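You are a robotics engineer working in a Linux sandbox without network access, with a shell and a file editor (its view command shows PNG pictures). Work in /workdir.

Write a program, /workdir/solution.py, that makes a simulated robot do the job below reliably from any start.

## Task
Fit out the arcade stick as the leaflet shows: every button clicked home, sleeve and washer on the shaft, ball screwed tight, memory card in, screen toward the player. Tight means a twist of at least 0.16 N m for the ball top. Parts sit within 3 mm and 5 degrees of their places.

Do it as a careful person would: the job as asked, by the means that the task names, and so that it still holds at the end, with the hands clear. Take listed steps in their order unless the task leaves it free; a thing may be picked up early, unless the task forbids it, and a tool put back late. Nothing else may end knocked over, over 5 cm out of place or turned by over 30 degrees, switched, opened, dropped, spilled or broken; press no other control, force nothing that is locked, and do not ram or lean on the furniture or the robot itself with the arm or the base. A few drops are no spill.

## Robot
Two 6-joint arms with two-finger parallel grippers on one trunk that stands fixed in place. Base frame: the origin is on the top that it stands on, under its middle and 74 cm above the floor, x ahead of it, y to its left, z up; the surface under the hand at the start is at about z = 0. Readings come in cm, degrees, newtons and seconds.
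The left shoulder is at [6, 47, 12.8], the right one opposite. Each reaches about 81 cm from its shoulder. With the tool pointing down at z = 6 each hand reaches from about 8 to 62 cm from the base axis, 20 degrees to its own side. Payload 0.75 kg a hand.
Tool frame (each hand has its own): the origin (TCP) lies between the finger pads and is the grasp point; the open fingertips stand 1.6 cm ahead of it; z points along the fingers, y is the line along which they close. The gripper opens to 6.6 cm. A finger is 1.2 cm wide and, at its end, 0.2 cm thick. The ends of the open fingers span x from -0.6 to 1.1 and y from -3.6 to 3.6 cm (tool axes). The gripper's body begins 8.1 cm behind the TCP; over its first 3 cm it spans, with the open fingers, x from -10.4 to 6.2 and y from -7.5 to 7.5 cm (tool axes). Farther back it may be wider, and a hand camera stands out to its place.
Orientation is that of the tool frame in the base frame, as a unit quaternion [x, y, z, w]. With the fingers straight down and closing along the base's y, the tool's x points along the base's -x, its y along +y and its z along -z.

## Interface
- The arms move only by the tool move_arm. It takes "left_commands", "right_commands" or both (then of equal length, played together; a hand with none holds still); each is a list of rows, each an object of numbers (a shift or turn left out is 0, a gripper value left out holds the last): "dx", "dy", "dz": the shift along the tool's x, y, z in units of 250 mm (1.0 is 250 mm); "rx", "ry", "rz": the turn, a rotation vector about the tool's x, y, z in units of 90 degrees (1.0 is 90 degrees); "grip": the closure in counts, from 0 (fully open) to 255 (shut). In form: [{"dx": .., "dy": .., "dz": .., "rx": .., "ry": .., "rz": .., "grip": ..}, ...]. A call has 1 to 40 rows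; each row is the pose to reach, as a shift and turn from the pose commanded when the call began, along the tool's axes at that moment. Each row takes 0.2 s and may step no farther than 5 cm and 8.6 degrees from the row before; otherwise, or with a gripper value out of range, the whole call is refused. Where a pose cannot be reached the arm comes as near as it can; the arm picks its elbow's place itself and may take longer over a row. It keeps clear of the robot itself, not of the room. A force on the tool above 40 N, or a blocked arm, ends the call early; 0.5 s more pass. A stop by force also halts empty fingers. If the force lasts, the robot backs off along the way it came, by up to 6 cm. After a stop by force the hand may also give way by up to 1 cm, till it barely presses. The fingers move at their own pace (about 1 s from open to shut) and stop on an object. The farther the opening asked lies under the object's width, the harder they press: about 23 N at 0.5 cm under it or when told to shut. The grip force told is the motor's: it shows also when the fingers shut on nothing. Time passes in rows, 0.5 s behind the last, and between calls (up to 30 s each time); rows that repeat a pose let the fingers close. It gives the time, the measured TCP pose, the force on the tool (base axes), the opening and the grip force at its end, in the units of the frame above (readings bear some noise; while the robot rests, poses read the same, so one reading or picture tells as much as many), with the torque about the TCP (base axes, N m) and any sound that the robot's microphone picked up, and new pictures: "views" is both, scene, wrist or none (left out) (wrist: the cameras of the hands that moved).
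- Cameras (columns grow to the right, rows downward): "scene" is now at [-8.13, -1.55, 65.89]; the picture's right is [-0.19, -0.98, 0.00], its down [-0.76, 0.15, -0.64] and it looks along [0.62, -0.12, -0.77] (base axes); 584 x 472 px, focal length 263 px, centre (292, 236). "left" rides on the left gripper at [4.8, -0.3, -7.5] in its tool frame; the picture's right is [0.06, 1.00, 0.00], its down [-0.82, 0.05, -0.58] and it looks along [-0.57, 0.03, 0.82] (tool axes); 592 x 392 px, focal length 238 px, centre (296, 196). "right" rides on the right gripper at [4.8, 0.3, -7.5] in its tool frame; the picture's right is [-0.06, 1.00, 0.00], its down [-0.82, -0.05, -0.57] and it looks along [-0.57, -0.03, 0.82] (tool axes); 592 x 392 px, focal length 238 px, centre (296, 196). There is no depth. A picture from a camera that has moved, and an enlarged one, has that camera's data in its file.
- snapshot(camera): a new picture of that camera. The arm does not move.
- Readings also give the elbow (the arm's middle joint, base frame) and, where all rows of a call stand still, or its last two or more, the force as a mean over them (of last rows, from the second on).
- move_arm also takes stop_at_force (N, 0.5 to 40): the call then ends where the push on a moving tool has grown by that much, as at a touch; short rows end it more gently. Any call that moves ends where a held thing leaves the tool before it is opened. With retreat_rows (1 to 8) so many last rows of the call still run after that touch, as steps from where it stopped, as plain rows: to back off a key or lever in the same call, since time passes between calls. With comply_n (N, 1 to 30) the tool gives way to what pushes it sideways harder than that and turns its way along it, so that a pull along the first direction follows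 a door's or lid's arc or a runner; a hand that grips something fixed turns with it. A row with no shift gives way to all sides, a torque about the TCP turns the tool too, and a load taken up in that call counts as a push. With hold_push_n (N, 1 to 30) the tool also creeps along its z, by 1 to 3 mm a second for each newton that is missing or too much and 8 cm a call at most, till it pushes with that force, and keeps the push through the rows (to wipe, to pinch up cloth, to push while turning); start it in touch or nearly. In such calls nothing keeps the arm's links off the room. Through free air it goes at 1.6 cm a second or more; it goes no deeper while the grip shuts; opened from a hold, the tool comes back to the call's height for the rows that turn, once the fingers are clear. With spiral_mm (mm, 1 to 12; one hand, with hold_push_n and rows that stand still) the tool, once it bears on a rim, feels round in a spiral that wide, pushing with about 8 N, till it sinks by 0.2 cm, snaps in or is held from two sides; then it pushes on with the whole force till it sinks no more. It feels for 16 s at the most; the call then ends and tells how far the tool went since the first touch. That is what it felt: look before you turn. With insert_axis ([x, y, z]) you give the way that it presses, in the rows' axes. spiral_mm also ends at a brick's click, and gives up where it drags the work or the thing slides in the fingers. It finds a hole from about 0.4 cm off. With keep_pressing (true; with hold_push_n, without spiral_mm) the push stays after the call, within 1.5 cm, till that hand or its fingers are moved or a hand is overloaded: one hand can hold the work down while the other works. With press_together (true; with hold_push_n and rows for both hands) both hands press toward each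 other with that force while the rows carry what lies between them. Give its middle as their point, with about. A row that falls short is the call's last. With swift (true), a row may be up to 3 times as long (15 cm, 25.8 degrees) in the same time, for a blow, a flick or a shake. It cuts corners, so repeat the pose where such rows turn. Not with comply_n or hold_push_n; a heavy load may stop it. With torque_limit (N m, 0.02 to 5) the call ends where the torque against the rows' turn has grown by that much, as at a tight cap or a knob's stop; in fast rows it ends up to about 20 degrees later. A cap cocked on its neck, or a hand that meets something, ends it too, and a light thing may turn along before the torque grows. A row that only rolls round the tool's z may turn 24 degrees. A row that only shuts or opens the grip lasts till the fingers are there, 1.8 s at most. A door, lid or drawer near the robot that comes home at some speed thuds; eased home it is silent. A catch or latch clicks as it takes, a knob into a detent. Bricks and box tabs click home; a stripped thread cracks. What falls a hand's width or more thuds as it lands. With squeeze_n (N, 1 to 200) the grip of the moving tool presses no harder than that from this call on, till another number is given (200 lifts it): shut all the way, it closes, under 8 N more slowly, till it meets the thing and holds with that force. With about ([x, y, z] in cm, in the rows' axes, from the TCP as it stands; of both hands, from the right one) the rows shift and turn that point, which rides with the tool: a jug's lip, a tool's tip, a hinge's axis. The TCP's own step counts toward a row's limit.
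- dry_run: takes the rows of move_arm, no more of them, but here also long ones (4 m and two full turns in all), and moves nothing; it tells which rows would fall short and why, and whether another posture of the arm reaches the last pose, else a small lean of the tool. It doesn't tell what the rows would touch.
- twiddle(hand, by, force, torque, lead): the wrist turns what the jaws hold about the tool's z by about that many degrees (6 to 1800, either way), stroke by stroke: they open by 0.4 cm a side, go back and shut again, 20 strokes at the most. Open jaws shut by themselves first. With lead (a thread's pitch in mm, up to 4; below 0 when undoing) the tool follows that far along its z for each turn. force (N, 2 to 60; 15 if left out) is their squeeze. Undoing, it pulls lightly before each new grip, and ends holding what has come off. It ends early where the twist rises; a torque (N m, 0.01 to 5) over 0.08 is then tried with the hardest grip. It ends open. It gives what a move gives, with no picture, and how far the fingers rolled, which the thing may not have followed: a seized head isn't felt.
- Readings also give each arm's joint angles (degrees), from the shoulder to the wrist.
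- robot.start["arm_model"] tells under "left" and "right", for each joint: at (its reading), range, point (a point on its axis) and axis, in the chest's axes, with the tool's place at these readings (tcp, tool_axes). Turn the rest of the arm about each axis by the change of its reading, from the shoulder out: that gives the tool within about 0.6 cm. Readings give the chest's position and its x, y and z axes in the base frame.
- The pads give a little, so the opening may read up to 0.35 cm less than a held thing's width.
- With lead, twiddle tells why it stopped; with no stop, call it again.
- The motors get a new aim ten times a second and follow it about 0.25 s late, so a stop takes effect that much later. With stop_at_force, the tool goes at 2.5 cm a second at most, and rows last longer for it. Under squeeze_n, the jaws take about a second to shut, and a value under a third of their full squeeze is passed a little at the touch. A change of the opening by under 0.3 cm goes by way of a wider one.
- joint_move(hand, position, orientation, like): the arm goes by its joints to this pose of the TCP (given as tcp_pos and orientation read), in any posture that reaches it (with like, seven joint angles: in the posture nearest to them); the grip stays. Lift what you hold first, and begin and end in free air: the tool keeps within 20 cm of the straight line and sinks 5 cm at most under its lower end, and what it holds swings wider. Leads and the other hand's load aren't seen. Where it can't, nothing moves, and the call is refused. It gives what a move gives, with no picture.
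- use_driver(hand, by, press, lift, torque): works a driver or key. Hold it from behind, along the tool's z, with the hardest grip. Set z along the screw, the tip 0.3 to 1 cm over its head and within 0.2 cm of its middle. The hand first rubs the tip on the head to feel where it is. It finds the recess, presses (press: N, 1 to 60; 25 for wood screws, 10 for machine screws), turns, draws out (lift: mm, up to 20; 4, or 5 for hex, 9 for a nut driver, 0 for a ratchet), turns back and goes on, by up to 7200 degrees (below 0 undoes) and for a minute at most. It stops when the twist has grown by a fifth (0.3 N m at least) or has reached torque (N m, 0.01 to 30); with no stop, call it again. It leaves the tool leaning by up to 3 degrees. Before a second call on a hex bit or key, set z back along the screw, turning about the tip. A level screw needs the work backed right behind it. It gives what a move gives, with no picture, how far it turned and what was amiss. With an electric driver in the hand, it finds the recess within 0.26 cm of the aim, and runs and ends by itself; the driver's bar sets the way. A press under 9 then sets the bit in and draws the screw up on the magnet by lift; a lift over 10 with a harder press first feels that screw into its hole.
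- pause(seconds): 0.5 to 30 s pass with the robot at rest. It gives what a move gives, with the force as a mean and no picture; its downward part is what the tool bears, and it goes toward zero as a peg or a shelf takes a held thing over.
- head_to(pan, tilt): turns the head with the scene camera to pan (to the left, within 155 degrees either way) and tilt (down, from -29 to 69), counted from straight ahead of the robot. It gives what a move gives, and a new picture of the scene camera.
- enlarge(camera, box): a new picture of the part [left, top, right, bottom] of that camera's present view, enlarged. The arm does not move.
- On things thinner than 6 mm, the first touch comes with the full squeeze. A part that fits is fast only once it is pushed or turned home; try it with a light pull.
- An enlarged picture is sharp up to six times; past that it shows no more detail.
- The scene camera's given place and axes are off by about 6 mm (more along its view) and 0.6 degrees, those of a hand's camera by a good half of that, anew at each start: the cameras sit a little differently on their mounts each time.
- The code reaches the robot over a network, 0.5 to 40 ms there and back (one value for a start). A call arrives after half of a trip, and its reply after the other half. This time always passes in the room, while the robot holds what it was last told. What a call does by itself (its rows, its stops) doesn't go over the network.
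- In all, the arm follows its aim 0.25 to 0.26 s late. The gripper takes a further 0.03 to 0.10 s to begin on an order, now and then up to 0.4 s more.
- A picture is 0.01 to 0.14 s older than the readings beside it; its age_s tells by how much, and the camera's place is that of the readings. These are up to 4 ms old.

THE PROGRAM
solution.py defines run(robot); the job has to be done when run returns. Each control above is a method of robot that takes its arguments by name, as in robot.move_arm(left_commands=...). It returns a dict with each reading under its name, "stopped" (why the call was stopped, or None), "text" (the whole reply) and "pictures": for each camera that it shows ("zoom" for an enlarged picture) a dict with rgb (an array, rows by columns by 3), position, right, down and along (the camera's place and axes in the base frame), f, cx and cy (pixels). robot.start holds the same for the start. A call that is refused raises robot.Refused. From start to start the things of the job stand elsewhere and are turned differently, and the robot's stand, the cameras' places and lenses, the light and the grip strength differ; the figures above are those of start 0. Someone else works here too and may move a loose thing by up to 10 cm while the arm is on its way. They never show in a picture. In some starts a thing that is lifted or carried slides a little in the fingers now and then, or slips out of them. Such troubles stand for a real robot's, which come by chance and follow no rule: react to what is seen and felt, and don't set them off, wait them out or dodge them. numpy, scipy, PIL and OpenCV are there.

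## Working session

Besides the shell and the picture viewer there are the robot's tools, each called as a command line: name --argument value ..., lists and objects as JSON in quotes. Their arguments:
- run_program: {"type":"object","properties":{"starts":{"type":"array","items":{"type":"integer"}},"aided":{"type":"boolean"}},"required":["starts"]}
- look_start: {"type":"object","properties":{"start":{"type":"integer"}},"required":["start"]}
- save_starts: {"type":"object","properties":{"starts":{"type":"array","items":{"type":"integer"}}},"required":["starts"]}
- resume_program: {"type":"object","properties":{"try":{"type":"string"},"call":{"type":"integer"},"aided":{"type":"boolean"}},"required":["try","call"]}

Start 0 reads:
clock: 0.0
left_tcp_pos: [39.55, 47.05, 20.44]
left_orientation: [0.001, 1.0, 0.0, -0.004]
left_force: [0.3, 0.3, -0.3]
left_ft_torque: [0.02, -0.02, 0.0]
left_grip_width: 6.6
left_grasp_force: 0.1
left_joint angles: [0.0, -4.0, 0.0, 99.2, 0.0, 85.3, -0.2]
left_elbow: [9.81, 47.0, 43.1]
right_tcp_pos: [36.52, -47.81, 32.31]
right_orientation: [0.0, 1.0, -0.001, -0.005]
right_force: [-1.8, -0.4, 0.5]
right_ft_torque: [0.0, 0.03, -0.03]
right_grip_width: 6.6
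right_grasp_force: 0.2
right_joint angles: [-1.5, -7.4, 0.0, 80.0, -0.1, 107.9, -1.5]
right_elbow: [8.09, -47.01, 43.29]
chest position: [0.01, 0.01, 12.8]
chest axes: [[1.0, 0.0004, 0.0], [-0.0004, 1.0, 0.0], [0.0, 0.0, 1.0]]
head pan, tilt: [-11.1, 50.5]
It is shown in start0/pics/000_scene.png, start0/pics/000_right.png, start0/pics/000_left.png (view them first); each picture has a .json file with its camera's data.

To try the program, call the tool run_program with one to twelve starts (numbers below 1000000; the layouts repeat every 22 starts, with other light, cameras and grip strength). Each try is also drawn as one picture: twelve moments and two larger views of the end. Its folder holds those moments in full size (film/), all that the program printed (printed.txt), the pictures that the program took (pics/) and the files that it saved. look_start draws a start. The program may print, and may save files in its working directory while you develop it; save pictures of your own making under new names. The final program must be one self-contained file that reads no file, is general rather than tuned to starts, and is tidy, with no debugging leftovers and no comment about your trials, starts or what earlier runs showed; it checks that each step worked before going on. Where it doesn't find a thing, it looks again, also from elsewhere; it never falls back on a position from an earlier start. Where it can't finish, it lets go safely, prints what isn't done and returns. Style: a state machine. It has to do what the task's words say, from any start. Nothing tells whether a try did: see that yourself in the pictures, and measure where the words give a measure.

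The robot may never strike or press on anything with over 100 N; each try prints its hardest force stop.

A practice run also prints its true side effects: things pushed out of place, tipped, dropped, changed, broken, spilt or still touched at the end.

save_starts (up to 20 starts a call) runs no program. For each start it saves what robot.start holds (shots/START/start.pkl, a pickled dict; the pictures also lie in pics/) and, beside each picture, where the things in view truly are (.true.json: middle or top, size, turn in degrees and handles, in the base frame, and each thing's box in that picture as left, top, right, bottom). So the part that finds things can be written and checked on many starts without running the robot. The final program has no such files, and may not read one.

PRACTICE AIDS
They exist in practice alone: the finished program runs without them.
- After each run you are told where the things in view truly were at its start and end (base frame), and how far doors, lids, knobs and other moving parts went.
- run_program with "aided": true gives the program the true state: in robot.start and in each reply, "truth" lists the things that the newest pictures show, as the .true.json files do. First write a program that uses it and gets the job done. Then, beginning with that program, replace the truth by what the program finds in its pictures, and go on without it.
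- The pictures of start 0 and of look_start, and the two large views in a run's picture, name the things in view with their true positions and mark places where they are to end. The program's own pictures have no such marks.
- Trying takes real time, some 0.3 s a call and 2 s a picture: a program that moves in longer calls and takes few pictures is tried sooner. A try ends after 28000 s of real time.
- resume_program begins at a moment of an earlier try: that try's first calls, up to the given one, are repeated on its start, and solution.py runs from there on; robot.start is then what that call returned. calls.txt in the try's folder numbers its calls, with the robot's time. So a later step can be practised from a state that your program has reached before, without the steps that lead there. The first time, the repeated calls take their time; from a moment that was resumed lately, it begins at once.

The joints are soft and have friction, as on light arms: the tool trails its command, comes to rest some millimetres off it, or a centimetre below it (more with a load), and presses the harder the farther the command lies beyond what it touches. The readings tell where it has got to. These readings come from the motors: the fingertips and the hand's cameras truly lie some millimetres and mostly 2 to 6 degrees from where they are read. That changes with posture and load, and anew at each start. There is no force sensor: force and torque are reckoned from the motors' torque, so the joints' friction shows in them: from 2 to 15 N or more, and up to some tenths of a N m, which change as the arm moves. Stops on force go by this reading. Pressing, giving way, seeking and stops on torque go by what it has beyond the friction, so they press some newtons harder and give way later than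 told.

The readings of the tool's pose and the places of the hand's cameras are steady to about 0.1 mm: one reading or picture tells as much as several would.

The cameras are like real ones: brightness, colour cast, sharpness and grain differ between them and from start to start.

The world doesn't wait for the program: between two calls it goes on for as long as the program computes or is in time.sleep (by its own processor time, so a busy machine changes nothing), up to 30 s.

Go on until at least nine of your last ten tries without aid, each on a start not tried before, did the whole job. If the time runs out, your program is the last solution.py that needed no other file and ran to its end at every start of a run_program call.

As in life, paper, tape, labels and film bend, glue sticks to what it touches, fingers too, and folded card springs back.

```bash
cd /workdir; ls -laR . | head -50; cat start0/pics/*.json; nproc; free -g; python3 -c "import cv2,scipy,numpy,sys;print(cv2.__version__,scipy.__version__,numpy.__version__,sys.version)"
```

```text
.:
total 16
drwxr-xr-x  4 agent agent 4096 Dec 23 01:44 .
drwxr-xr-x 22 root  root  4096 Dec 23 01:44 ..
drwxr-xr-x  2 agent agent 4096 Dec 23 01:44 pics
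drwxr-xr-x  3 agent agent 4096 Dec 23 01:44 start0

./pics:
total 8
drwxr-xr-x 2 agent agent 4096 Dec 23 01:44 .
drwxr-xr-x 4 agent agent 4096 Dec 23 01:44 ..

./start0:
total 12
drwxr-xr-x 3 agent agent 4096 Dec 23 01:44 .
drwxr-xr-x 4 agent agent 4096 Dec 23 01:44 ..
drwxr-xr-x 2 agent agent 4096 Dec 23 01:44 pics

./start0/pics:
total 1120
drwxr-xr-x 2 agent agent   4096 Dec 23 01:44 .
drwxr-xr-x 3 agent agent   4096 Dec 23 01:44 ..
-rw-r--r-- 1 agent agent    192 Jan  1  1970 000_left.json
-rw-r--r-- 1 agent agent 375392 Jan  1  1970 000_left.png
-rw-r--r-- 1 agent agent    197 Jan  1  1970 000_right.json
-rw-r--r-- 1 agent agent 341800 Jan  1  1970 000_right.png
-rw-r--r-- 1 agent agent    195 Jan  1  1970 000_scene.json
-rw-r--r-- 1 agent agent 403844 Jan  1  1970 000_scene.png
{"position": [34.87, 46.8, 28.0], "right": [-0.058, 0.9984, 0.0007], "down": [0.8215, 0.0473, 0.5682], "along": [0.5672, 0.0335, -0.8228], "f": 237.5, "cx": 296.0, "cy": 196.0, "age_s": 0.035}{"position": [31.8, -47.44, 39.75], "right": [0.0594, 0.9982, -0.0023], "down": [0.8218, -0.0476, 0.5679], "along": [0.5668, -0.0357, -0.8231], "f": 237.5, "cx": 296.0, "cy": 196.0, "age_s": 0.047}{"position": [-8.13, -1.55, 65.89], "right": [-0.1917, -0.9815, 0.0], "down": [-0.7578, 0.148, -0.6354], "along": [0.6237, -0.1218, -0.7722], "f": 262.9, "cx": 292.0, "cy": 236.0, "age_s": 0.041}2
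               total        used        free      shared  buff/cache   available
Mem:               3           0           3           0           0           3
Swap:              0           0           0
4.12.0 1.16.1 2.3.5 3.13.15 (main, Aug  5 2026, 12:25:43) [GCC 15.3.0]
```

View /workdir/start0/pics/000_scene.png

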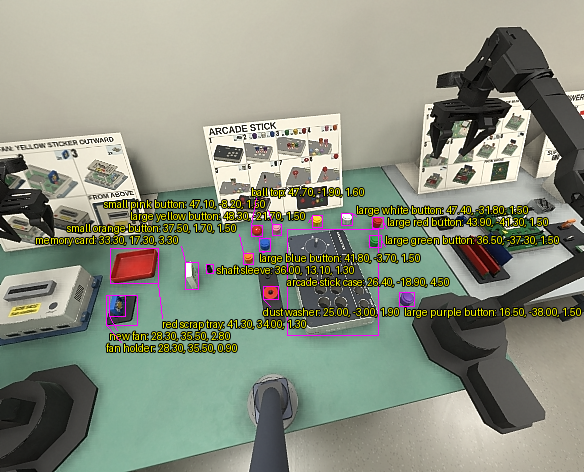

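View /workdir/start0/pics/000_right.png

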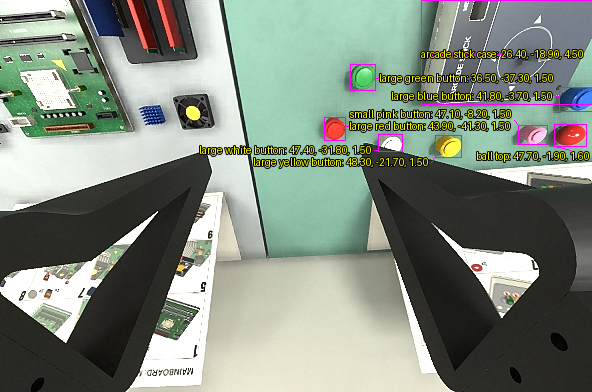

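View /workdir/start0/pics/000_left.png

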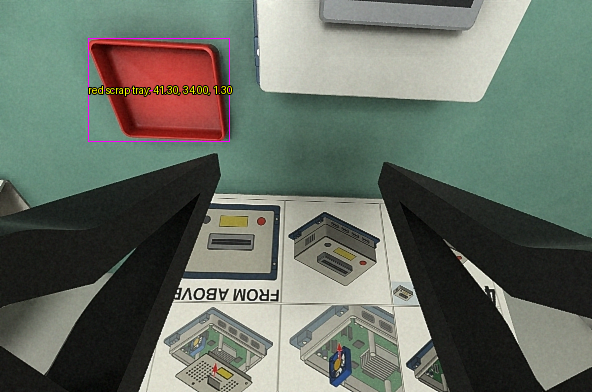

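save_starts --starts '[0,1,2,3,4,5,6,7,8,9,10]'

```text
shots/0: start.pkl, pics/000_scene.true.json, pics/000_right.true.json, pics/000_left.true.json
shots/1: start.pkl, pics/000_scene.true.json, pics/000_right.true.json, pics/000_left.true.json
shots/2: start.pkl, pics/000_scene.true.json, pics/000_right.true.json, pics/000_left.true.json
shots/3: start.pkl, pics/000_scene.true.json, pics/000_right.true.json, pics/000_left.true.json
shots/4: start.pkl, pics/000_scene.true.json, pics/000_right.true.json, pics/000_left.true.json
shots/5: start.pkl, pics/000_scene.true.json, pics/000_right.true.json, pics/000_left.true.json
shots/6: start.pkl, pics/000_scene.true.json, pics/000_right.true.json, pics/000_left.true.json
shots/7: start.pkl, pics/000_scene.true.json, pics/000_right.true.json, pics/000_left.true.json
shots/8: start.pkl, pics/000_scene.true.json, pics/000_right.true.json, pics/000_left.true.json
shots/9: start.pkl, pics/000_scene.true.json, pics/000_right.true.json, pics/000_left.true.json
shots/10: start.pkl, pics/000_scene.true.json, pics/000_right.true.json, pics/000_left.true.json
```

```bash
cd /workdir; cat > solution.py <<'EOF'
import pickle, json
import numpy as np
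def run(robot):
    s = robot.start
    for k,v in s.items():
        if k!='pictures': print(k, repr(v))
    print([m for m in dir(robot) if not m.startswith('_')])
    r = robot.enlarge(camera='scene', box=[195,105,350,215])
    print(r.keys()); print(r['text'])
    for b in ([200,115,280,175],[270,110,350,170],[205,150,285,210],[270,145,350,205],[280,220,390,340],[170,230,290,320],[230,200,390,260]):
        r = robot.enlarge(camera='scene', box=b)
EOF
```

```text
(no output)
```

run_program --starts '[0]' --aided true

```text
start 0: the program ran to its end; ended at 0 s after 8 calls; force stops 0; side effects: none; picture: runs/002_start0/film.png
truly, at the start (base frame, cm): arcade stick case middle [26.4, -18.9, 4.5], turned 179.0 degrees; shaft sleeve middle [36.0, 13.1, 1.3], turned -81.0 degrees; dust washer middle [25.0, -3.0, 1.9], turned -89.0 degrees; memory card middle [33.3, 17.3, 3.3], turned 4.0 degrees; large red button middle [43.9, -41.3, 1.5], turned -6.0 degrees; large yellow button middle [48.3, -21.7, 1.5], turned 59.0 degrees; large green button middle [36.5, -37.3, 1.5], turned -29.0 degrees; large blue button middle [41.8, -3.7, 1.5], turned 20.0 degrees; large white button middle [47.4, -31.8, 1.5], turned -69.0 degrees; large purple button middle [16.5, -38.0, 1.5], turned -53.0 degrees; small orange button middle [37.5, 1.7, 1.5], turned 71.0 degrees; small pink button middle [47.1, -8.2, 1.5], turned -80.0 degrees; ball top middle [47.7, -1.9, 1.6], turned 18.0 degrees; red scrap tray middle [41.3, 34.0, 1.3], turned -90.0 degrees; new fan middle [28.3, 35.5, 2.8], turned -90.0 degrees; fan holder middle [28.3, 35.5, 0.9], turned -90.0 degrees
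truly, at the end (base frame, cm): arcade stick case middle [26.4, -18.9, 4.5], turned 179.0 degrees; shaft sleeve middle [36.0, 13.1, 1.3], turned -81.0 degrees; dust washer middle [25.0, -3.0, 1.9], turned -89.0 degrees; memory card middle [33.3, 17.3, 3.3], turned 4.0 degrees; large red button middle [43.9, -41.3, 1.5], turned -6.0 degrees; large yellow button middle [48.3, -21.7, 1.5], turned 59.0 degrees; large green button middle [36.5, -37.3, 1.5], turned -29.0 degrees; large blue button middle [41.8, -3.7, 1.5], turned 20.0 degrees; large white button middle [47.4, -31.8, 1.5], turned -69.0 degrees; large purple button middle [16.5, -38.0, 1.5], turned -53.0 degrees; small orange button middle [37.5, 1.7, 1.5], turned 71.0 degrees; small pink button middle [47.1, -8.2, 1.5], turned -80.0 degrees; ball top middle [47.7, -1.9, 1.6], turned 18.0 degrees; red scrap tray middle [41.3, 34.0, 1.3], turned -90.0 degrees; new fan middle [28.3, 35.5, 2.8], turned -90.0 degrees; fan holder middle [28.3, 35.5, 0.9], turned -90.0 degrees
, 3.0]}, {'name': 'large purple button', 'centre': [16.5, -38.0, 1.5], 'size': [3.3, 3.3, 3.0], 'yaw': -53.0, 'tilt': 0, 'foot_top_z': [0.0, 3.0]}, {'name': 'small orange button', 'centre': [37.5, 1.7, 1.5], 'size': [2.7, 2.7, 3.0], 'yaw': 71.0, 'tilt': 0, 'foot_top_z': [0.0, 3.0]}, {'name': 'small pink button', 'centre': [47.1, -8.2, 1.5], 'size': [2.7, 2.7, 3.0], 'yaw': -80.0, 'tilt': 0, 'foot_top_z': [0.0, 3.0]}, {'name': 'ball top', 'centre': [47.7, -1.9, 1.6], 'size': [3.5, 3.5, 3.3], 'yaw': 18.0, 'tilt': 0, 'foot_top_z': [0.0, 3.3]}, {'name': 'red scrap tray', 'centre': [41.3, 34.0, 1.3], 'size': [11.0, 9.0, 2.5], 'yaw': -90.0, 'tilt': 0, 'foot_top_z': [0.0, 2.5]}, {'name': 'new fan', 'centre': [28.3, 35.5, 2.8], 'size': [1.2, 4.0, 4.0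], 'yaw': -90.0, 'tilt': 0, 'foot_top_z': [0.8, 4.8]}, {'name': 'fan holder', 'centre': [28.3, 35.5, 0.9], 'size': [6.0, 7.2, 1.8], 'yaw': -90.0, 'tilt': 0, 'foot_top_z': [0.0, 1.8]}]
arm_model {'left': {'at': [-0.04, -3.97, 0.0, 99.2, -0.03, 85.31, -0.24], 'range': [[-175.0, 175.0], [-104.0, 70.0], [0.0, 0.0], [2.0, 178.0], [-175.0, 175.0], [-105.0, 126.0], [-175.0, 175.0]], 'point': [[6.0, 47.0, -4.8], [6.0, 47.0, 0.0], [6.0, 47.0, 0.0], [9.86, 47.0, 30.34], [29.78, 47.02, 28.52], [39.74, 47.02, 27.61], [39.64, 47.03, 17.13]], 'axis': [[0.0, 0.0, -1.0], [-0.0007, 1.0, 0.0], [0.0, 0.0, 0.0], [-0.0007, 1.0, 0.0], [-0.9958, -0.0007, 0.0912], [-0.0006, 1.0, 0.0005], [0.0094, -0.0005, 1.0]], 'slides': [False, False, False, False, False, False, False], 'tcp': [39.56, 47.03, 7.64], 'tool_axes': [[-1.0, 0.0028, 0.0086], [0.0028, 1.0, 0.0005], [-0.0086, 0.0005, -1.0]]}, 'right': {'at': [-1.47, -7.36, 0.0, 80.0, -0.12, 107.93, -1.53], 'range': [[-175.0, 175.0], [-104.0, 70.0], [0.0, 0.0], [2.0, 178.0], [-175.0, 175.0], [-105.0, 126.0], [-175.0, 175.0]], 'point': [[6.0, -47.0, -4.8], [6.0, -47.0, 0.0], [6.0, -47.0, 0.0], [8.06, -47.05, 30.52], [27.15, -47.54, 36.49], [36.69, -47.79, 39.47], [36.58, -47.81, 28.99]], 'axis': [[0.0, 0.0, 1.0], [0.0257, 0.9997, 0.0], [0.0, 0.0, 0.0], [0.0257, 0.9997, 0.0], [0.9542, -0.0245, 0.2983], [0.0263, 0.9997, -0.0019], [-0.0101, -0.0017, -0.9999]], 'slides': [False, False, False, False, False, False, False], 'tcp': [36.49, -47.82, 19.49], 'tool_axes': [[-1.0, 0.0003, 0.0093], [0.0003, 1.0, -0.0017], [-0.0093, -0.0017, -1.0]]}}
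['Refused', 'start']
dict_keys(['stopped', 'text', '3.77 times; it has an f, cx and cy of its own', 'truth', 'pictures'])
3.77 times; it has an f, cx and cy of its own
```

```bash
cd /workdir; ls -R runs shots/0; cat runs/002_start0/printed.txt; cat shots/0/pics/000_scene.true.json; cat runs/002_start0/calls.txt
```

```text
runs:
002_start0

runs/002_start0:
calls.txt
film
film.png
pics
printed.txt
solution.py

runs/002_start0/film:
00_0s.png
01_0s.png
02_0s.png
03_0s.png
04_0s.png
05_0s.png
06_0s.png
07_0s.png
08_0s.png
09_0s.png
10_0s.png
11_0s.png

runs/002_start0/pics:
000_left.json
000_left.png
000_right.json
000_right.png
000_scene.json
000_scene.png
001_zoom.json
001_zoom.png
002_zoom.json
002_zoom.png
003_zoom.json
003_zoom.png
004_zoom.json
004_zoom.png
005_zoom.json
005_zoom.png
006_zoom.json
006_zoom.png
007_zoom.json
007_zoom.png
008_zoom.json
008_zoom.png

shots/0:
pics
start.pkl

shots/0/pics:
000_left.json
000_left.png
000_left.true.json
000_right.json
000_right.png
000_right.true.json
000_scene.json
000_scene.png
000_scene.true.json
stopped None
text 'clock: 0.0\nleft_tcp_pos: [39.55, 47.05, 20.44]\nleft_orientation: [0.001, 1.0, 0.0, -0.004]\nleft_force: [0.3, 0.3, -0.3]\nleft_ft_torque: [0.02, -0.02, 0.0]\nleft_grip_width: 6.6\nleft_grasp_force: 0.1\nleft_joint angles: [0.0, -4.0, 0.0, 99.2, 0.0, 85.3, -0.2]\nleft_elbow: [9.81, 47.0, 43.1]\nright_tcp_pos: [36.52, -47.81, 32.31]\nright_orientation: [0.0, 1.0, -0.001, -0.005]\nright_force: [-1.8, -0.4, 0.5]\nright_ft_torque: [0.0, 0.03, -0.03]\nright_grip_width: 6.6\nright_grasp_force: 0.2\nright_joint angles: [-1.5, -7.4, 0.0, 80.0, -0.1, 107.9, -1.5]\nright_elbow: [8.09, -47.01, 43.29]\nchest position: [0.01, 0.01, 12.8]\nchest axes: [[1.0, 0.0004, 0.0], [-0.0004, 1.0, 0.0], [0.0, 0.0, 1.0]]\nhead pan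, tilt: [-11.1, 50.5]'
clock 0.0
left_tcp_pos [39.55, 47.05, 20.44]
left_orientation [0.001, 1.0, 0.0, -0.004]
left_force [0.3, 0.3, -0.3]
left_ft_torque [0.02, -0.02, 0.0]
left_grip_width 6.6
left_grasp_force 0.1
left_joint angles [0.0, -4.0, 0.0, 99.2, 0.0, 85.3, -0.2]
left_elbow [9.81, 47.0, 43.1]
right_tcp_pos [36.52, -47.81, 32.31]
right_orientation [0.0, 1.0, -0.001, -0.005]
right_force [-1.8, -0.4, 0.5]
right_ft_torque [0.0, 0.03, -0.03]
right_grip_width 6.6
right_grasp_force 0.2
right_joint angles [-1.5, -7.4, 0.0, 80.0, -0.1, 107.9, -1.5]
right_elbow [8.09, -47.01, 43.29]
chest position [0.01, 0.01, 12.8]
chest axes [[1.0, 0.0004, 0.0], [-0.0004, 1.0, 0.0], [0.0, 0.0, 1.0]]
head pan, tilt [-11.1, 50.5]
truth [{'name': 'arcade stick case', 'centre': [26.4, -18.9, 4.5], 'size': [28.0, 17.6, 8.9], 'yaw': 179.0, 'tilt': 0, 'foot_top_z': [0.0, 8.9]}, {'name': 'shaft sleeve', 'centre': [36.0, 13.1, 1.3], 'size': [1.4, 1.4, 2.6], 'yaw': -81.0, 'tilt': 0, 'foot_top_z': [0.0, 2.6]}, {'name': 'dust washer', 'centre': [25.0, -3.0, 1.9], 'size': [3.8, 3.8, 0.2], 'yaw': -89.0, 'tilt': 0, 'foot_top_z': [1.8, 2.0]}, {'name': 'memory card', 'centre': [33.3, 17.3, 3.3], 'size': [4.7, 1.6, 6.6], 'yaw': 4.0, 'tilt': 0, 'foot_top_z': [0.0, 6.6]}, {'name': 'large red button', 'centre': [43.9, -41.3, 1.5], 'size': [3.3, 3.3, 3.0], 'yaw': -6.0, 'tilt': 0, 'foot_top_z': [0.0, 3.0]}, {'name': 'large yellow button', 'centre': [48.3, -21.7, 1.5], 'size': [3.3, 3.3, 3.0], 'yaw': 59.0, 'tilt': 0, 'foot_top_z': [0.0, 3.0]}, {'name': 'large green button', 'centre': [36.5, -37.3, 1.5], 'size': [3.3, 3.3, 3.0], 'yaw': -29.0, 'tilt': 0, 'foot_top_z': [0.0, 3.0]}, {'name': 'large blue button', 'centre': [41.8, -3.7, 1.5], 'size': [3.3, 3.3, 3.0], 'yaw': 20.0, 'tilt': 0, 'foot_top_z': [0.0, 3.0]},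 {'name': 'large white button', 'centre': [47.4, -31.8, 1.5], 'size': [3.3, 3.3, 3.0], 'yaw': -69.0, 'tilt': 0, 'foot_top_z': [0.0, 3.0]}, {'name': 'large purple button', 'centre': [16.5, -38.0, 1.5], 'size': [3.3, 3.3, 3.0], 'yaw': -53.0, 'tilt': 0, 'foot_top_z': [0.0, 3.0]}, {'name': 'small orange button', 'centre': [37.5, 1.7, 1.5], 'size': [2.7, 2.7, 3.0], 'yaw': 71.0, 'tilt': 0, 'foot_top_z': [0.0, 3.0]}, {'name': 'small pink button', 'centre': [47.1, -8.2, 1.5], 'size': [2.7, 2.7, 3.0], 'yaw': -80.0, 'tilt': 0, 'foot_top_z': [0.0, 3.0]}, {'name': 'ball top', 'centre': [47.7, -1.9, 1.6], 'size': [3.5, 3.5, 3.3], 'yaw': 18.0, 'tilt': 0, 'foot_top_z': [0.0, 3.3]}, {'name': 'red scrap tray', 'centre': [41.3, 34.0, 1.3], 'size': [11.0, 9.0, 2.5], 'yaw': -90.0, 'tilt': 0, 'foot_top_z': [0.0, 2.5]}, {'name': 'new fan', 'centre': [28.3, 35.5, 2.8], 'size': [1.2, 4.0, 4.0], 'yaw': -90.0, 'tilt': 0, 'foot_top_z': [0.8, 4.8]}, {'name': 'fan holder', 'centre': [28.3, 35.5, 0.9], 'size': [6.0, 7.2, 1.8], 'yaw': -90.0, 'tilt': 0, 'foot_top_z': [0.0, 1.8]}]
arm_model {'left': {'at': [-0.04, -3.97, 0.0, 99.2, -0.03, 85.31, -0.24], 'range': [[-175.0, 175.0], [-104.0, 70.0], [0.0, 0.0], [2.0, 178.0], [-175.0, 175.0], [-105.0, 126.0], [-175.0, 175.0]], 'point': [[6.0, 47.0, -4.8], [6.0, 47.0, 0.0], [6.0, 47.0, 0.0], [9.86, 47.0, 30.34], [29.78, 47.02, 28.52], [39.74, 47.02, 27.61], [39.64, 47.03, 17.13]], 'axis': [[0.0, 0.0, -1.0], [-0.0007, 1.0, 0.0], [0.0, 0.0, 0.0], [-0.0007, 1.0, 0.0], [-0.9958, -0.0007, 0.0912], [-0.0006, 1.0, 0.0005], [0.0094, -0.0005, 1.0]], 'slides': [False, False, False, False, False, False, False], 'tcp': [39.56, 47.03, 7.64], 'tool_axes': [[-1.0, 0.0028, 0.0086], [0.0028, 1.0, 0.0005], [-0.0086, 0.0005, -1.0]]}, 'right': {'at': [-1.47, -7.36, 0.0, 80.0, -0.12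, 107.93, -1.53], 'range': [[-175.0, 175.0], [-104.0, 70.0], [0.0, 0.0], [2.0, 178.0], [-175.0, 175.0], [-105.0, 126.0], [-175.0, 175.0]], 'point': [[6.0, -47.0, -4.8], [6.0, -47.0, 0.0], [6.0, -47.0, 0.0], [8.06, -47.05, 30.52], [27.15, -47.54, 36.49], [36.69, -47.79, 39.47], [36.58, -47.81, 28.99]], 'axis': [[0.0, 0.0, 1.0], [0.0257, 0.9997, 0.0], [0.0, 0.0, 0.0], [0.0257, 0.9997, 0.0], [0.9542, -0.0245, 0.2983], [0.0263, 0.9997, -0.0019], [-0.0101, -0.0017, -0.9999]], 'slides': [False, False, False, False, False, False, False], 'tcp': [36.49, -47.82, 19.49], 'tool_axes': [[-1.0, 0.0003, 0.0093], [0.0003, 1.0, -0.0017], [-0.0093, -0.0017, -1.0]]}}
['Refused', 'start']
dict_keys(['stopped', 'text', '3.77 times; it has an f, cx and cy of its own', 'truth', 'pictures'])
3.77 times; it has an f, cx and cy of its own
{"time_s": 0.0, "things": [{"name": "arcade stick case", "centre": [26.4, -18.9, 4.5], "size": [28.0, 17.6, 8.9], "yaw": 179.0, "tilt": 0, "foot_top_z": [0.0, 8.9], "box": [287, 229, 378, 335]}, {"name": "shaft sleeve", "centre": [36.0, 13.1, 1.3], "size": [1.4, 1.4, 2.6], "yaw": -81.0, "tilt": 0, "foot_top_z": [0.0, 2.6], "box": [206, 264, 213, 273]}, {"name": "dust washer", "centre": [25.0, -3.0, 1.9], "size": [3.8, 3.8, 0.2], "yaw": -89.0, "tilt": 0, "foot_top_z": [1.8, 2.0], "box": [263, 286, 278, 299]}, {"name": "memory card", "centre": [33.3, 17.3, 3.3], "size": [4.7, 1.6, 6.6], "yaw": 4.0, "tilt": 0, "foot_top_z": [0.0, 6.6], "box": [185, 262, 198, 289]}, {"name": "large red button", "centre": [43.9, -41.3, 1.5], "size": [3.3, 3.3, 3.0], "yaw": -6.0, "tilt": 0, "foot_top_z": [0.0, 3.0], "box": [372, 217, 383, 228]}, {"name": "large yellow button", "centre": [48.3, -21.7, 1.5], "size": [3.3, 3.3, 3.0], "yaw": 59.0, "tilt": 0, "foot_top_z": [0.0, 3.0], "box":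 [312, 215, 322, 227]}, {"name": "large green button", "centre": [36.5, -37.3, 1.5], "size": [3.3, 3.3, 3.0], "yaw": -29.0, "tilt": 0, "foot_top_z": [0.0, 3.0], "box": [369, 235, 381, 247]}, {"name": "large blue button", "centre": [41.8, -3.7, 1.5], "size": [3.3, 3.3, 3.0], "yaw": 20.0, "tilt": 0, "foot_top_z": [0.0, 3.0], "box": [259, 238, 270, 251]}, {"name": "large white button", "centre": [47.4, -31.8, 1.5], "size": [3.3, 3.3, 3.0], "yaw": -69.0, "tilt": 0, "foot_top_z": [0.0, 3.0], "box": [341, 213, 352, 225]}, {"name": "large purple button", "centre": [16.5, -38.0, 1.5], "size": [3.3, 3.3, 3.0], "yaw": -53.0, "tilt": 0, "foot_top_z": [0.0, 3.0], "box": [399, 292, 414, 306]}, {"name": "small orange button", "centre": [37.5, 1.7, 1.5], "size": [2.7, 2.7, 3.0], "yaw": 71.0, "tilt": 0, "foot_top_z": [0.0, 3.0], "box": [243, 253, 253, 264]}, {"name": "small pink button", "centre": [47.1, -8.2, 1.5], "size": [2.7, 2.7, 3.0], "yaw": -80.0, "tilt": 0, "foot_top_z": [0.0, 3.0], "box": [272, 224, 281, 235]}, {"name": "ball top", "centre": [47.7, -1.9, 1.6], "size": [3.5, 3.5, 3.3], "yaw": 18.0, "tilt": 0, "foot_top_z": [0.0, 3.3], "box": [251, 225, 262, 236]}, {"name": "red scrap tray", "centre": [41.3, 34.0, 1.3], "size": [11.0, 9.0, 2.5], "yaw": -90.0, "tilt": 0, "foot_top_z": [0.0, 2.5], "box": [110, 248, 158, 283]}, {"name": "new fan", "centre": [28.3, 35.5, 2.8], "size": [1.2, 4.0, 4.0], "yaw": -90.0, "tilt": 0, "foot_top_z": [0.8, 4.8], "box": [109, 295, 125, 316]}, {"name": "fan holder", "centre": [28.3, 35.5, 0.9], "size": [6.0, 7.2, 1.8], "yaw": -90.0, "tilt": 0, "foot_top_z": [0.0, 1.8], "box": [106, 295, 137, 325]}]}1 0.0 s enlarge
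2 0.1 s enlarge
3 0.1 s enlarge
4 0.1 s enlarge
5 0.1 s enlarge
6 0.1 s enlarge
7 0.1 s enlarge
8 0.1 s enlarge
```

View /workdir/runs/002_start0/film.png

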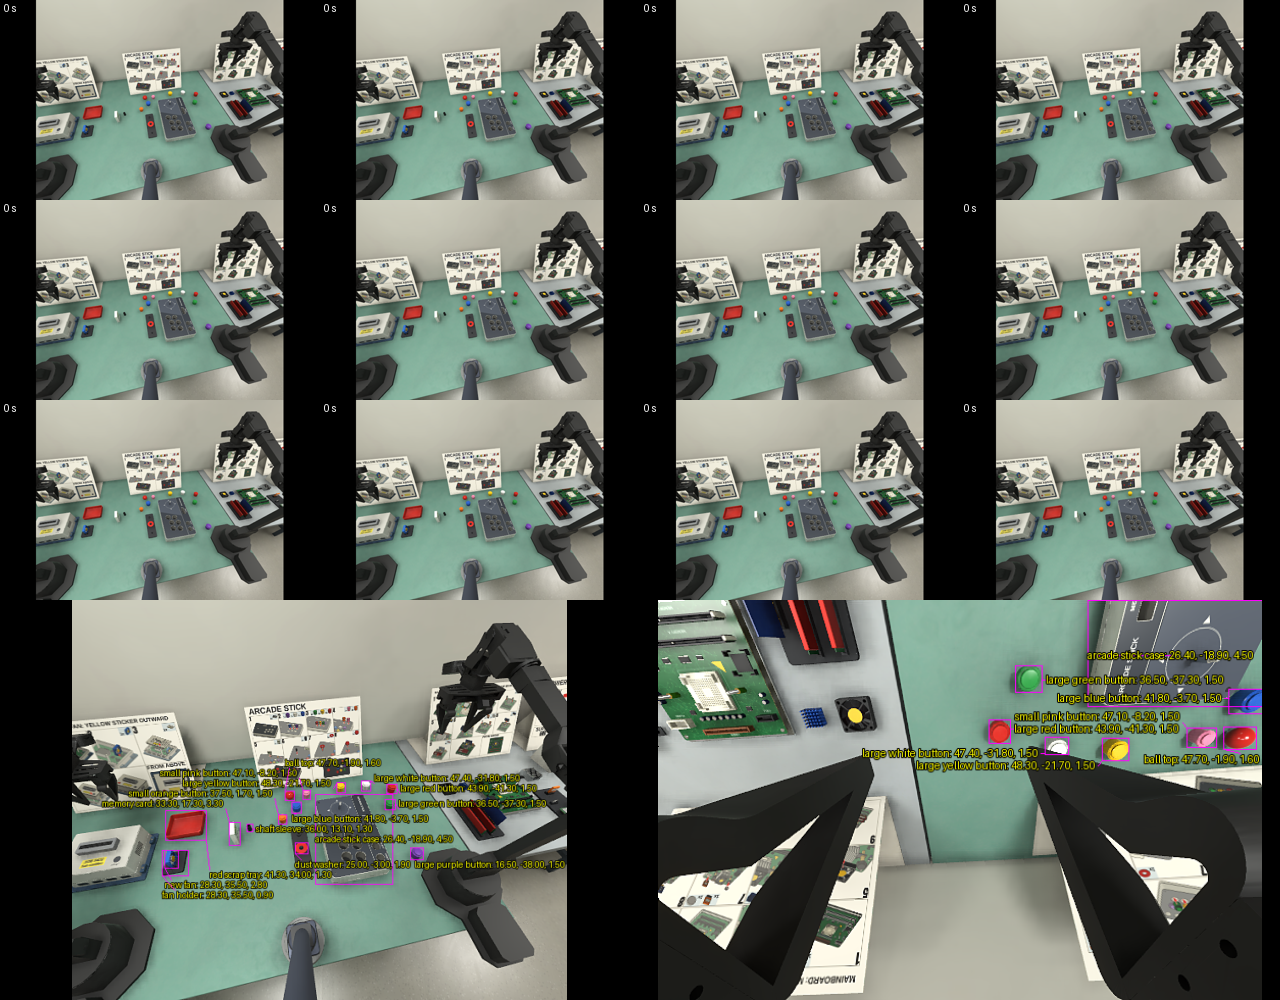

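View /workdir/runs/002_start0/pics/001_zoom.png

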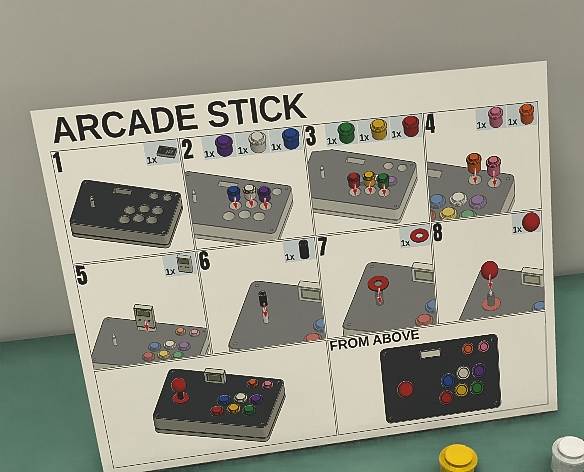

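View /workdir/runs/002_start0/pics/002_zoom.png

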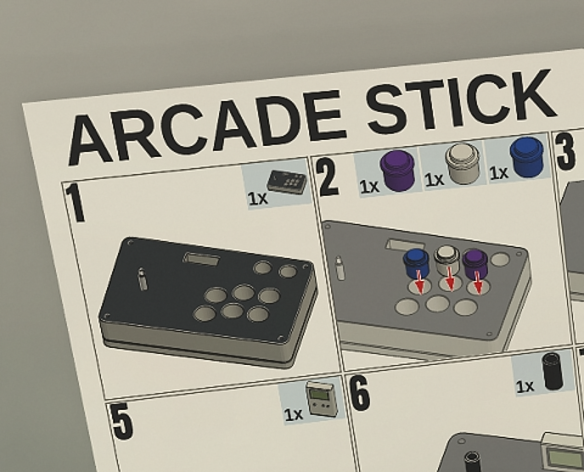

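View /workdir/runs/002_start0/pics/003_zoom.png

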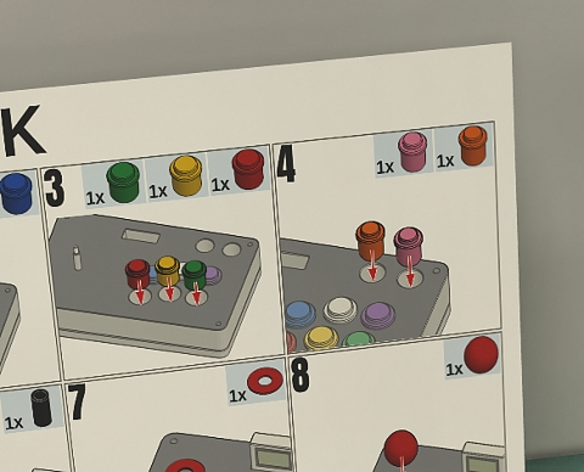

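View /workdir/runs/002_start0/pics/004_zoom.png

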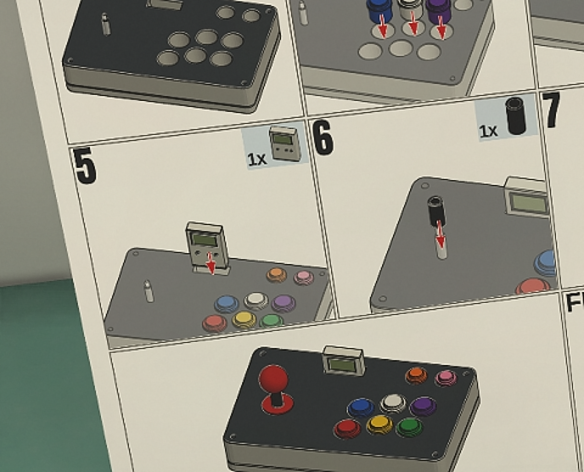

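View /workdir/runs/002_start0/pics/005_zoom.png

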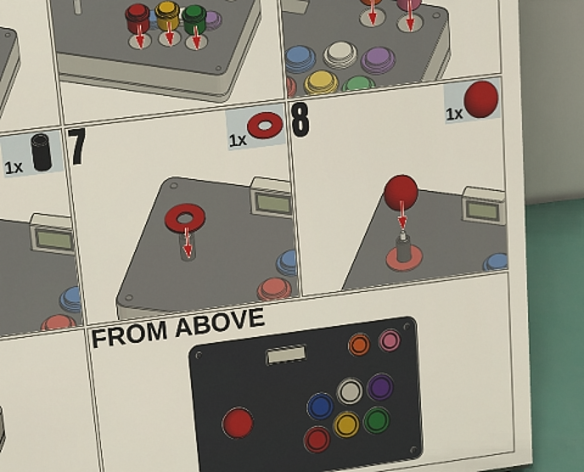

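View /workdir/runs/002_start0/pics/006_zoom.png

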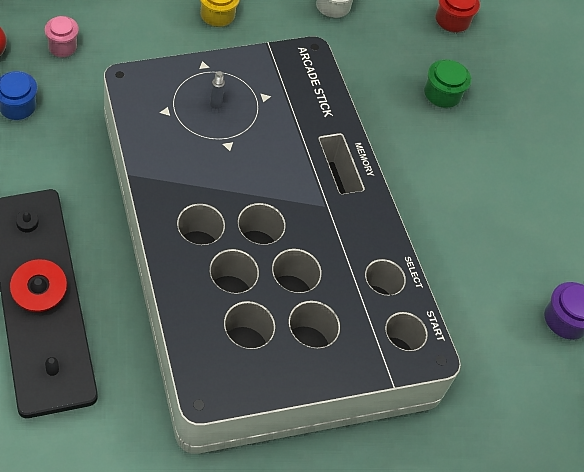

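View /workdir/runs/002_start0/pics/007_zoom.png

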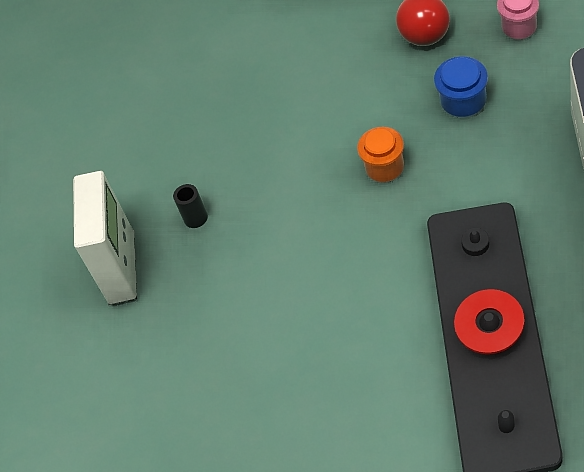

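View /workdir/runs/002_start0/pics/008_zoom.png

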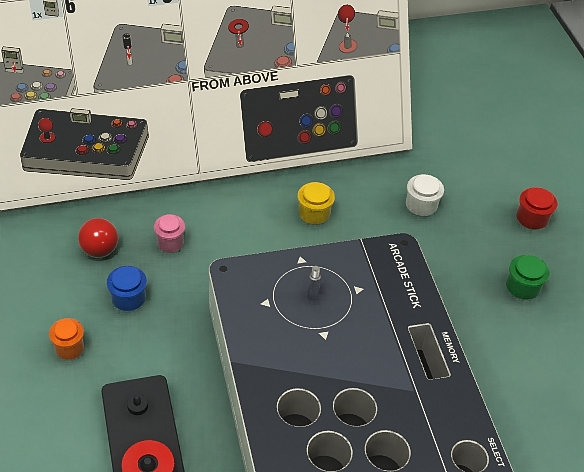

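```bash
cd /workdir; cat > /tmp/a.py <<'EOF'
import pickle, json, numpy as np, cv2
ims=[]
for s in range(11):
    d=pickle.load(open(f'shots/{s}/start.pkl','rb'))
    t=json.load(open(f'shots/{s}/pics/000_scene.true.json'))['things']
    print('---',s,d['head pan, tilt'],d['left_tcp_pos'],d['right_tcp_pos'],d['pictures']['scene']['position'],d['pictures']['scene']['f'],d['pictures']['left']['f'],d['pictures']['right']['f'], d['pictures']['scene']['rgb'].shape, d['pictures']['left']['rgb'].shape,d['chest position'])
    print('; '.join(f"{x['name'].replace('large ','L').replace('small ','S').replace(' button','')} {x['centre']}"+(f" y{x['yaw']}" if ('case' in x['name'] or 'card' in x['name']) else '') for x in t))
    ims.append(d['pictures']['scene']['rgb'])
ims.append(ims[0]*0)
ims=[i[80:400] for i in ims]
cv2.imwrite('/tmp/m1.png',np.vstack([np.hstack(ims[i:i+2]) for i in (0,2,4)])[:,:,::-1])
cv2.imwrite('/tmp/m2.png',np.vstack([np.hstack(ims[i:i+2]) for i in (6,8,10)])[:,:,::-1])
EOF
python3 /tmp/a.py
```

```text
--- 0 [-11.1, 50.5] [39.55, 47.05, 20.44] [36.52, -47.81, 32.31] [-8.13 -1.55 65.89] 262.9 237.5 237.5 (472, 584, 3) (392, 592, 3) [0.01, 0.01, 12.8]
arcade stick case [26.4, -18.9, 4.5] y179.0; shaft sleeve [36.0, 13.1, 1.3]; dust washer [25.0, -3.0, 1.9]; memory card [33.3, 17.3, 3.3] y4.0; Lred [43.9, -41.3, 1.5]; Lyellow [48.3, -21.7, 1.5]; Lgreen [36.5, -37.3, 1.5]; Lblue [41.8, -3.7, 1.5]; Lwhite [47.4, -31.8, 1.5]; Lpurple [16.5, -38.0, 1.5]; Sorange [37.5, 1.7, 1.5]; Spink [47.1, -8.2, 1.5]; ball top [47.7, -1.9, 1.6]; red scrap tray [41.3, 34.0, 1.3]; new fan [28.3, 35.5, 2.8]; fan holder [28.3, 35.5, 0.9]
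--- 1 [-22.4, 59.7] [28.95, 1.47, 22.84] [31.32, -33.13, 33.51] [-9.53 -2.66 64.69] 234.6 237.5 237.5 (472, 584, 3) (392, 592, 3) [0.01, 0.01, 12.79]
arcade stick case [29.2, -13.5, 4.5] y-89.0; shaft sleeve [22.8, 15.9, 1.3]; dust washer [25.4, 4.8, 1.9]; memory card [43.6, -5.8, 3.3] y135.0; Lred [44.8, -15.6, 1.5]; Lyellow [15.3, -30.3, 1.5]; Lgreen [35.8, -46.3, 1.5]; Lblue [16.2, -2.1, 1.5]; Lwhite [42.2, -27.9, 1.5]; Lpurple [16.3, -16.6, 1.5]; Sorange [39.5, -34.1, 1.5]; Spink [2.0, -33.5, 1.5]; ball top [42.8, 0.7, 1.6]; peg holder [25.4, 4.8, 1.2]; leaflet [59.2, -14.0, 13.3]; new fan [23.3, 35.5, 2.8]
--- 2 [-21.2, 57.2] [39.61, 47.05, 25.91] [35.01, -31.53, 26.36] [-9.19 -2.64 65.  ] 295.6 237.5 237.5 (472, 584, 3) (392, 592, 3) [-0.02, -0.01, 12.78]
arcade stick case [35.5, -19.1, 4.5] y-94.0; shaft sleeve [33.1, 12.3, 1.3]; dust washer [33.2, 0.6, 1.9]; memory card [46.1, 1.8, 3.3] y-125.0; Lred [20.1, -49.0, 1.5]; Lyellow [55.7, -43.7, 1.5]; Lgreen [48.8, -22.4, 1.5]; Lblue [12.7, -18.2, 1.5]; Lwhite [31.8, -55.5, 1.5]; Lpurple [38.9, -41.8, 1.5]; Sorange [37.6, -51.1, 1.5]; Spink [21.9, -37.4, 1.5]; ball top [20.5, -1.2, 1.6]; leaflet [64.2, 48.0, 13.3]; new fan [28.3, 30.5, 2.8]; red scrap tray [41.3, 29.0, 1.3]
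--- 3 [-14.9, 56.6] [29.03, 0.07, 22.92] [25.95, -32.85, 35.48] [-8.88 -1.9  65.07] 269.1 237.5 237.5 (472, 584, 3) (392, 592, 3) [-0.0, 0.01, 12.79]
arcade stick case [27.4, -16.9, 4.5] y-93.0; shaft sleeve [31.9, 3.3, 1.3]; dust washer [15.2, 7.1, 1.9]; memory card [43.2, 16.2, 3.3] y-34.0; Lred [50.7, -38.3, 1.5]; Lyellow [42.5, -22.8, 1.5]; Lgreen [20.3, -42.3, 1.5]; Lblue [26.5, -35.3, 1.5]; Lwhite [43.2, -47.9, 1.5]; Lpurple [34.4, -40.8, 1.5]; Sorange [11.2, -17.5, 1.5]; Spink [40.9, -33.1, 1.5]; ball top [42.2, 4.4, 1.6]; peg holder [15.2, 7.1, 1.2]; leaflet [57.5, -11.2, 13.3]; red scrap tray [36.3, 34.0, 1.3]
--- 4 [-24.6, 61.2] [39.62, 46.94, 20.47] [29.03, -30.19, 34.35] [-9.81 -2.84 64.51] 262.8 237.5 237.5 (472, 584, 3) (392, 592, 3) [-0.01, -0.01, 12.81]
arcade stick case [31.2, -12.3, 4.5] y-87.0; shaft sleeve [49.4, -2.7, 1.3]; dust washer [30.4, 11.0, 1.9]; memory card [48.9, -16.0, 3.3] y4.0; Lred [25.3, -30.2, 1.5]; Lyellow [13.5, -32.1, 1.5]; Lgreen [37.4, -48.4, 1.5]; Lblue [15.2, -14.3, 1.5]; Lwhite [48.4, -44.9, 1.5]; Lpurple [45.0, -23.0, 1.5]; Sorange [32.3, -42.2, 1.5]; Spink [42.8, -31.8, 1.5]; ball top [51.5, 12.8, 1.6]; red scrap tray [41.3, 34.0, 1.3]; new fan [28.3, 35.5, 2.8]; fan holder [28.3, 35.5, 0.9]
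--- 5 [-22.0, 63.0] [39.67, 46.97, 26.81] [39.11, -44.0, 27.23] [-9.9  -2.46 64.3 ] 244.3 237.5 237.5 (472, 584, 3) (392, 592, 3) [0.02, 0.0, 12.82]
arcade stick case [27.8, -13.4, 4.5] y-89.0; shaft sleeve [8.6, -18.0, 1.3]; dust washer [23.5, 10.6, 1.9]; memory card [38.1, 9.7, 3.3] y-110.0; Lred [13.1, -30.5, 1.5]; Lyellow [29.9, -32.2, 1.5]; Lgreen [25.8, -46.8, 1.5]; Lblue [53.7, -43.9, 1.5]; Lwhite [40.0, -36.1, 1.5]; Lpurple [13.5, -11.0, 1.5]; Sorange [25.0, -38.8, 1.5]; Spink [40.8, -17.1, 1.5]; ball top [11.2, 2.7, 1.6]; leaflet [59.2, 53.0, 13.3]; red scrap tray [36.3, 34.0, 1.3]; new fan [23.3, 35.5, 2.8]
--- 6 [-31.5, 58.6] [39.72, 47.05, 30.76] [25.78, -39.65, 31.23] [-9.92 -3.73 64.82] 237.1 237.5 237.5 (472, 584, 3) (392, 592, 3) [0.0, 0.01, 12.81]
arcade stick case [31.9, -17.3, 4.5] y-89.0; shaft sleeve [19.3, -18.5, 1.3]; dust washer [39.8, 1.6, 1.9]; memory card [44.9, -24.5, 3.3] y83.0; Lred [40.6, -39.2, 1.5]; Lyellow [46.3, -36.2, 1.5]; Lgreen [13.7, -25.6, 1.5]; Lblue [18.5, -48.3, 1.5]; Lwhite [42.9, -50.6, 1.5]; Lpurple [52.1, -42.4, 1.5]; Sorange [22.9, -35.3, 1.5]; Spink [34.3, -44.2, 1.5]; ball top [27.4, 10.1, 1.6]; leaflet [64.2, 48.0, 13.3]; new fan [28.3, 30.5, 2.8]; red scrap tray [41.3, 29.0, 1.3]
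--- 7 [-25.2, 57.9] [28.95, 1.34, 22.97] [29.1, -30.1, 29.59] [-9.48 -3.07 64.9 ] 249.8 237.5 237.5 (472, 584, 3) (392, 592, 3) [0.0, -0.0, 12.8]
arcade stick case [27.9, -13.1, 4.5] y-91.0; shaft sleeve [37.6, 7.8, 1.3]; dust washer [22.1, 10.2, 1.9]; memory card [5.6, -8.4, 3.3] y-109.0; Lred [18.3, -37.8, 1.5]; Lyellow [30.6, -31.8, 1.5]; Lgreen [44.0, -32.6, 1.5]; Lblue [42.3, -26.1, 1.5]; Lwhite [44.2, -18.2, 1.5]; Lpurple [38.4, -34.6, 1.5]; Sorange [44.3, -13.1, 1.5]; Spink [27.7, -43.5, 1.5]; ball top [36.9, 13.8, 1.6]; peg holder [22.1, 10.2, 1.2]; leaflet [58.7, -11.0, 13.3]; new fan [23.3, 35.5, 2.8]
--- 8 [-18.4, 58.4] [35.2, 4.47, 22.89] [38.27, -25.83, 23.15] [-9.22 -2.25 64.84] 252.8 237.5 237.5 (472, 584, 3) (392, 592, 3) [-0.02, 0.01, 12.79]
arcade stick case [32.6, -14.6, 4.5] y-83.0; shaft sleeve [47.3, 0.7, 1.3]; dust washer [34.1, 9.0, 1.9]; memory card [41.0, 21.3, 3.3] y-116.0; Lred [31.9, -49.2, 1.5]; Lyellow [35.8, -36.4, 1.5]; Lgreen [47.9, -16.7, 1.5]; Lblue [15.6, -29.5, 1.5]; Lwhite [47.2, -48.1, 1.5]; Lpurple [17.4, -17.3, 1.5]; Sorange [28.5, -41.8, 1.5]; Spink [47.8, -33.0, 1.5]; ball top [49.4, -9.2, 1.6]; peg holder [34.1, 9.0, 1.2]; leaflet [62.8, -15.4, 13.3]; red scrap tray [41.3, 34.0, 1.3]
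--- 9 [-8.4, 63.0] [29.07, 0.59, 22.9] [28.15, -30.97, 31.56] [-9.49 -0.96 64.3 ] 242.8 237.5 237.5 (472, 584, 3) (392, 592, 3) [0.01, -0.0, 12.81]
arcade stick case [29.1, -15.8, 4.5] y-93.0; shaft sleeve [9.1, 7.5, 0.7]; dust washer [18.9, 5.4, 1.9]; memory card [17.2, 14.2, 3.3] y179.0; Lred [13.7, -10.7, 1.5]; Lyellow [41.4, -34.8, 1.5]; Lgreen [13.8, -35.9, 1.5]; Lblue [45.2, -24.5, 1.5]; Lwhite [10.5, -23.8, 1.5]; Lpurple [43.6, -14.4, 1.5]; Sorange [27.6, -46.8, 1.5]; Spink [39.1, 4.7, 1.5]; ball top [25.3, 0.1, 1.7]; peg holder [18.9, 5.4, 1.2]; leaflet [59.8, -16.0, 13.3]; new fan [23.3, 35.5, 2.8]
--- 10 [-28.3, 56.6] [39.71, 47.08, 30.15] [35.74, -47.48, 30.59] [-9.51 -3.48 65.07] 280.7 237.5 237.5 (472, 584, 3) (392, 592, 3) [0.01, -0.01, 12.81]
arcade stick case [23.6, -13.4, 4.5] y-102.0; shaft sleeve [46.5, 3.3, 1.3]; dust washer [25.1, 10.5, 1.9]; memory card [42.5, 4.3, 3.3] y-82.0; Lred [27.0, -37.9, 1.5]; Lyellow [42.7, -33.8, 1.5]; Lgreen [17.0, -34.7, 1.5]; Lblue [41.6, -41.1, 1.5]; Lwhite [51.4, -33.2, 1.5]; Lpurple [24.5, -46.4, 1.5]; Sorange [35.8, -34.8, 1.5]; Spink [40.8, -24.6, 1.5]; ball top [42.3, -6.8, 1.6]; leaflet [59.1, 53.0, 13.3]; red scrap tray [36.3, 34.0, 1.3]; processor fan [35.0, -63.5, 0.8]
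```

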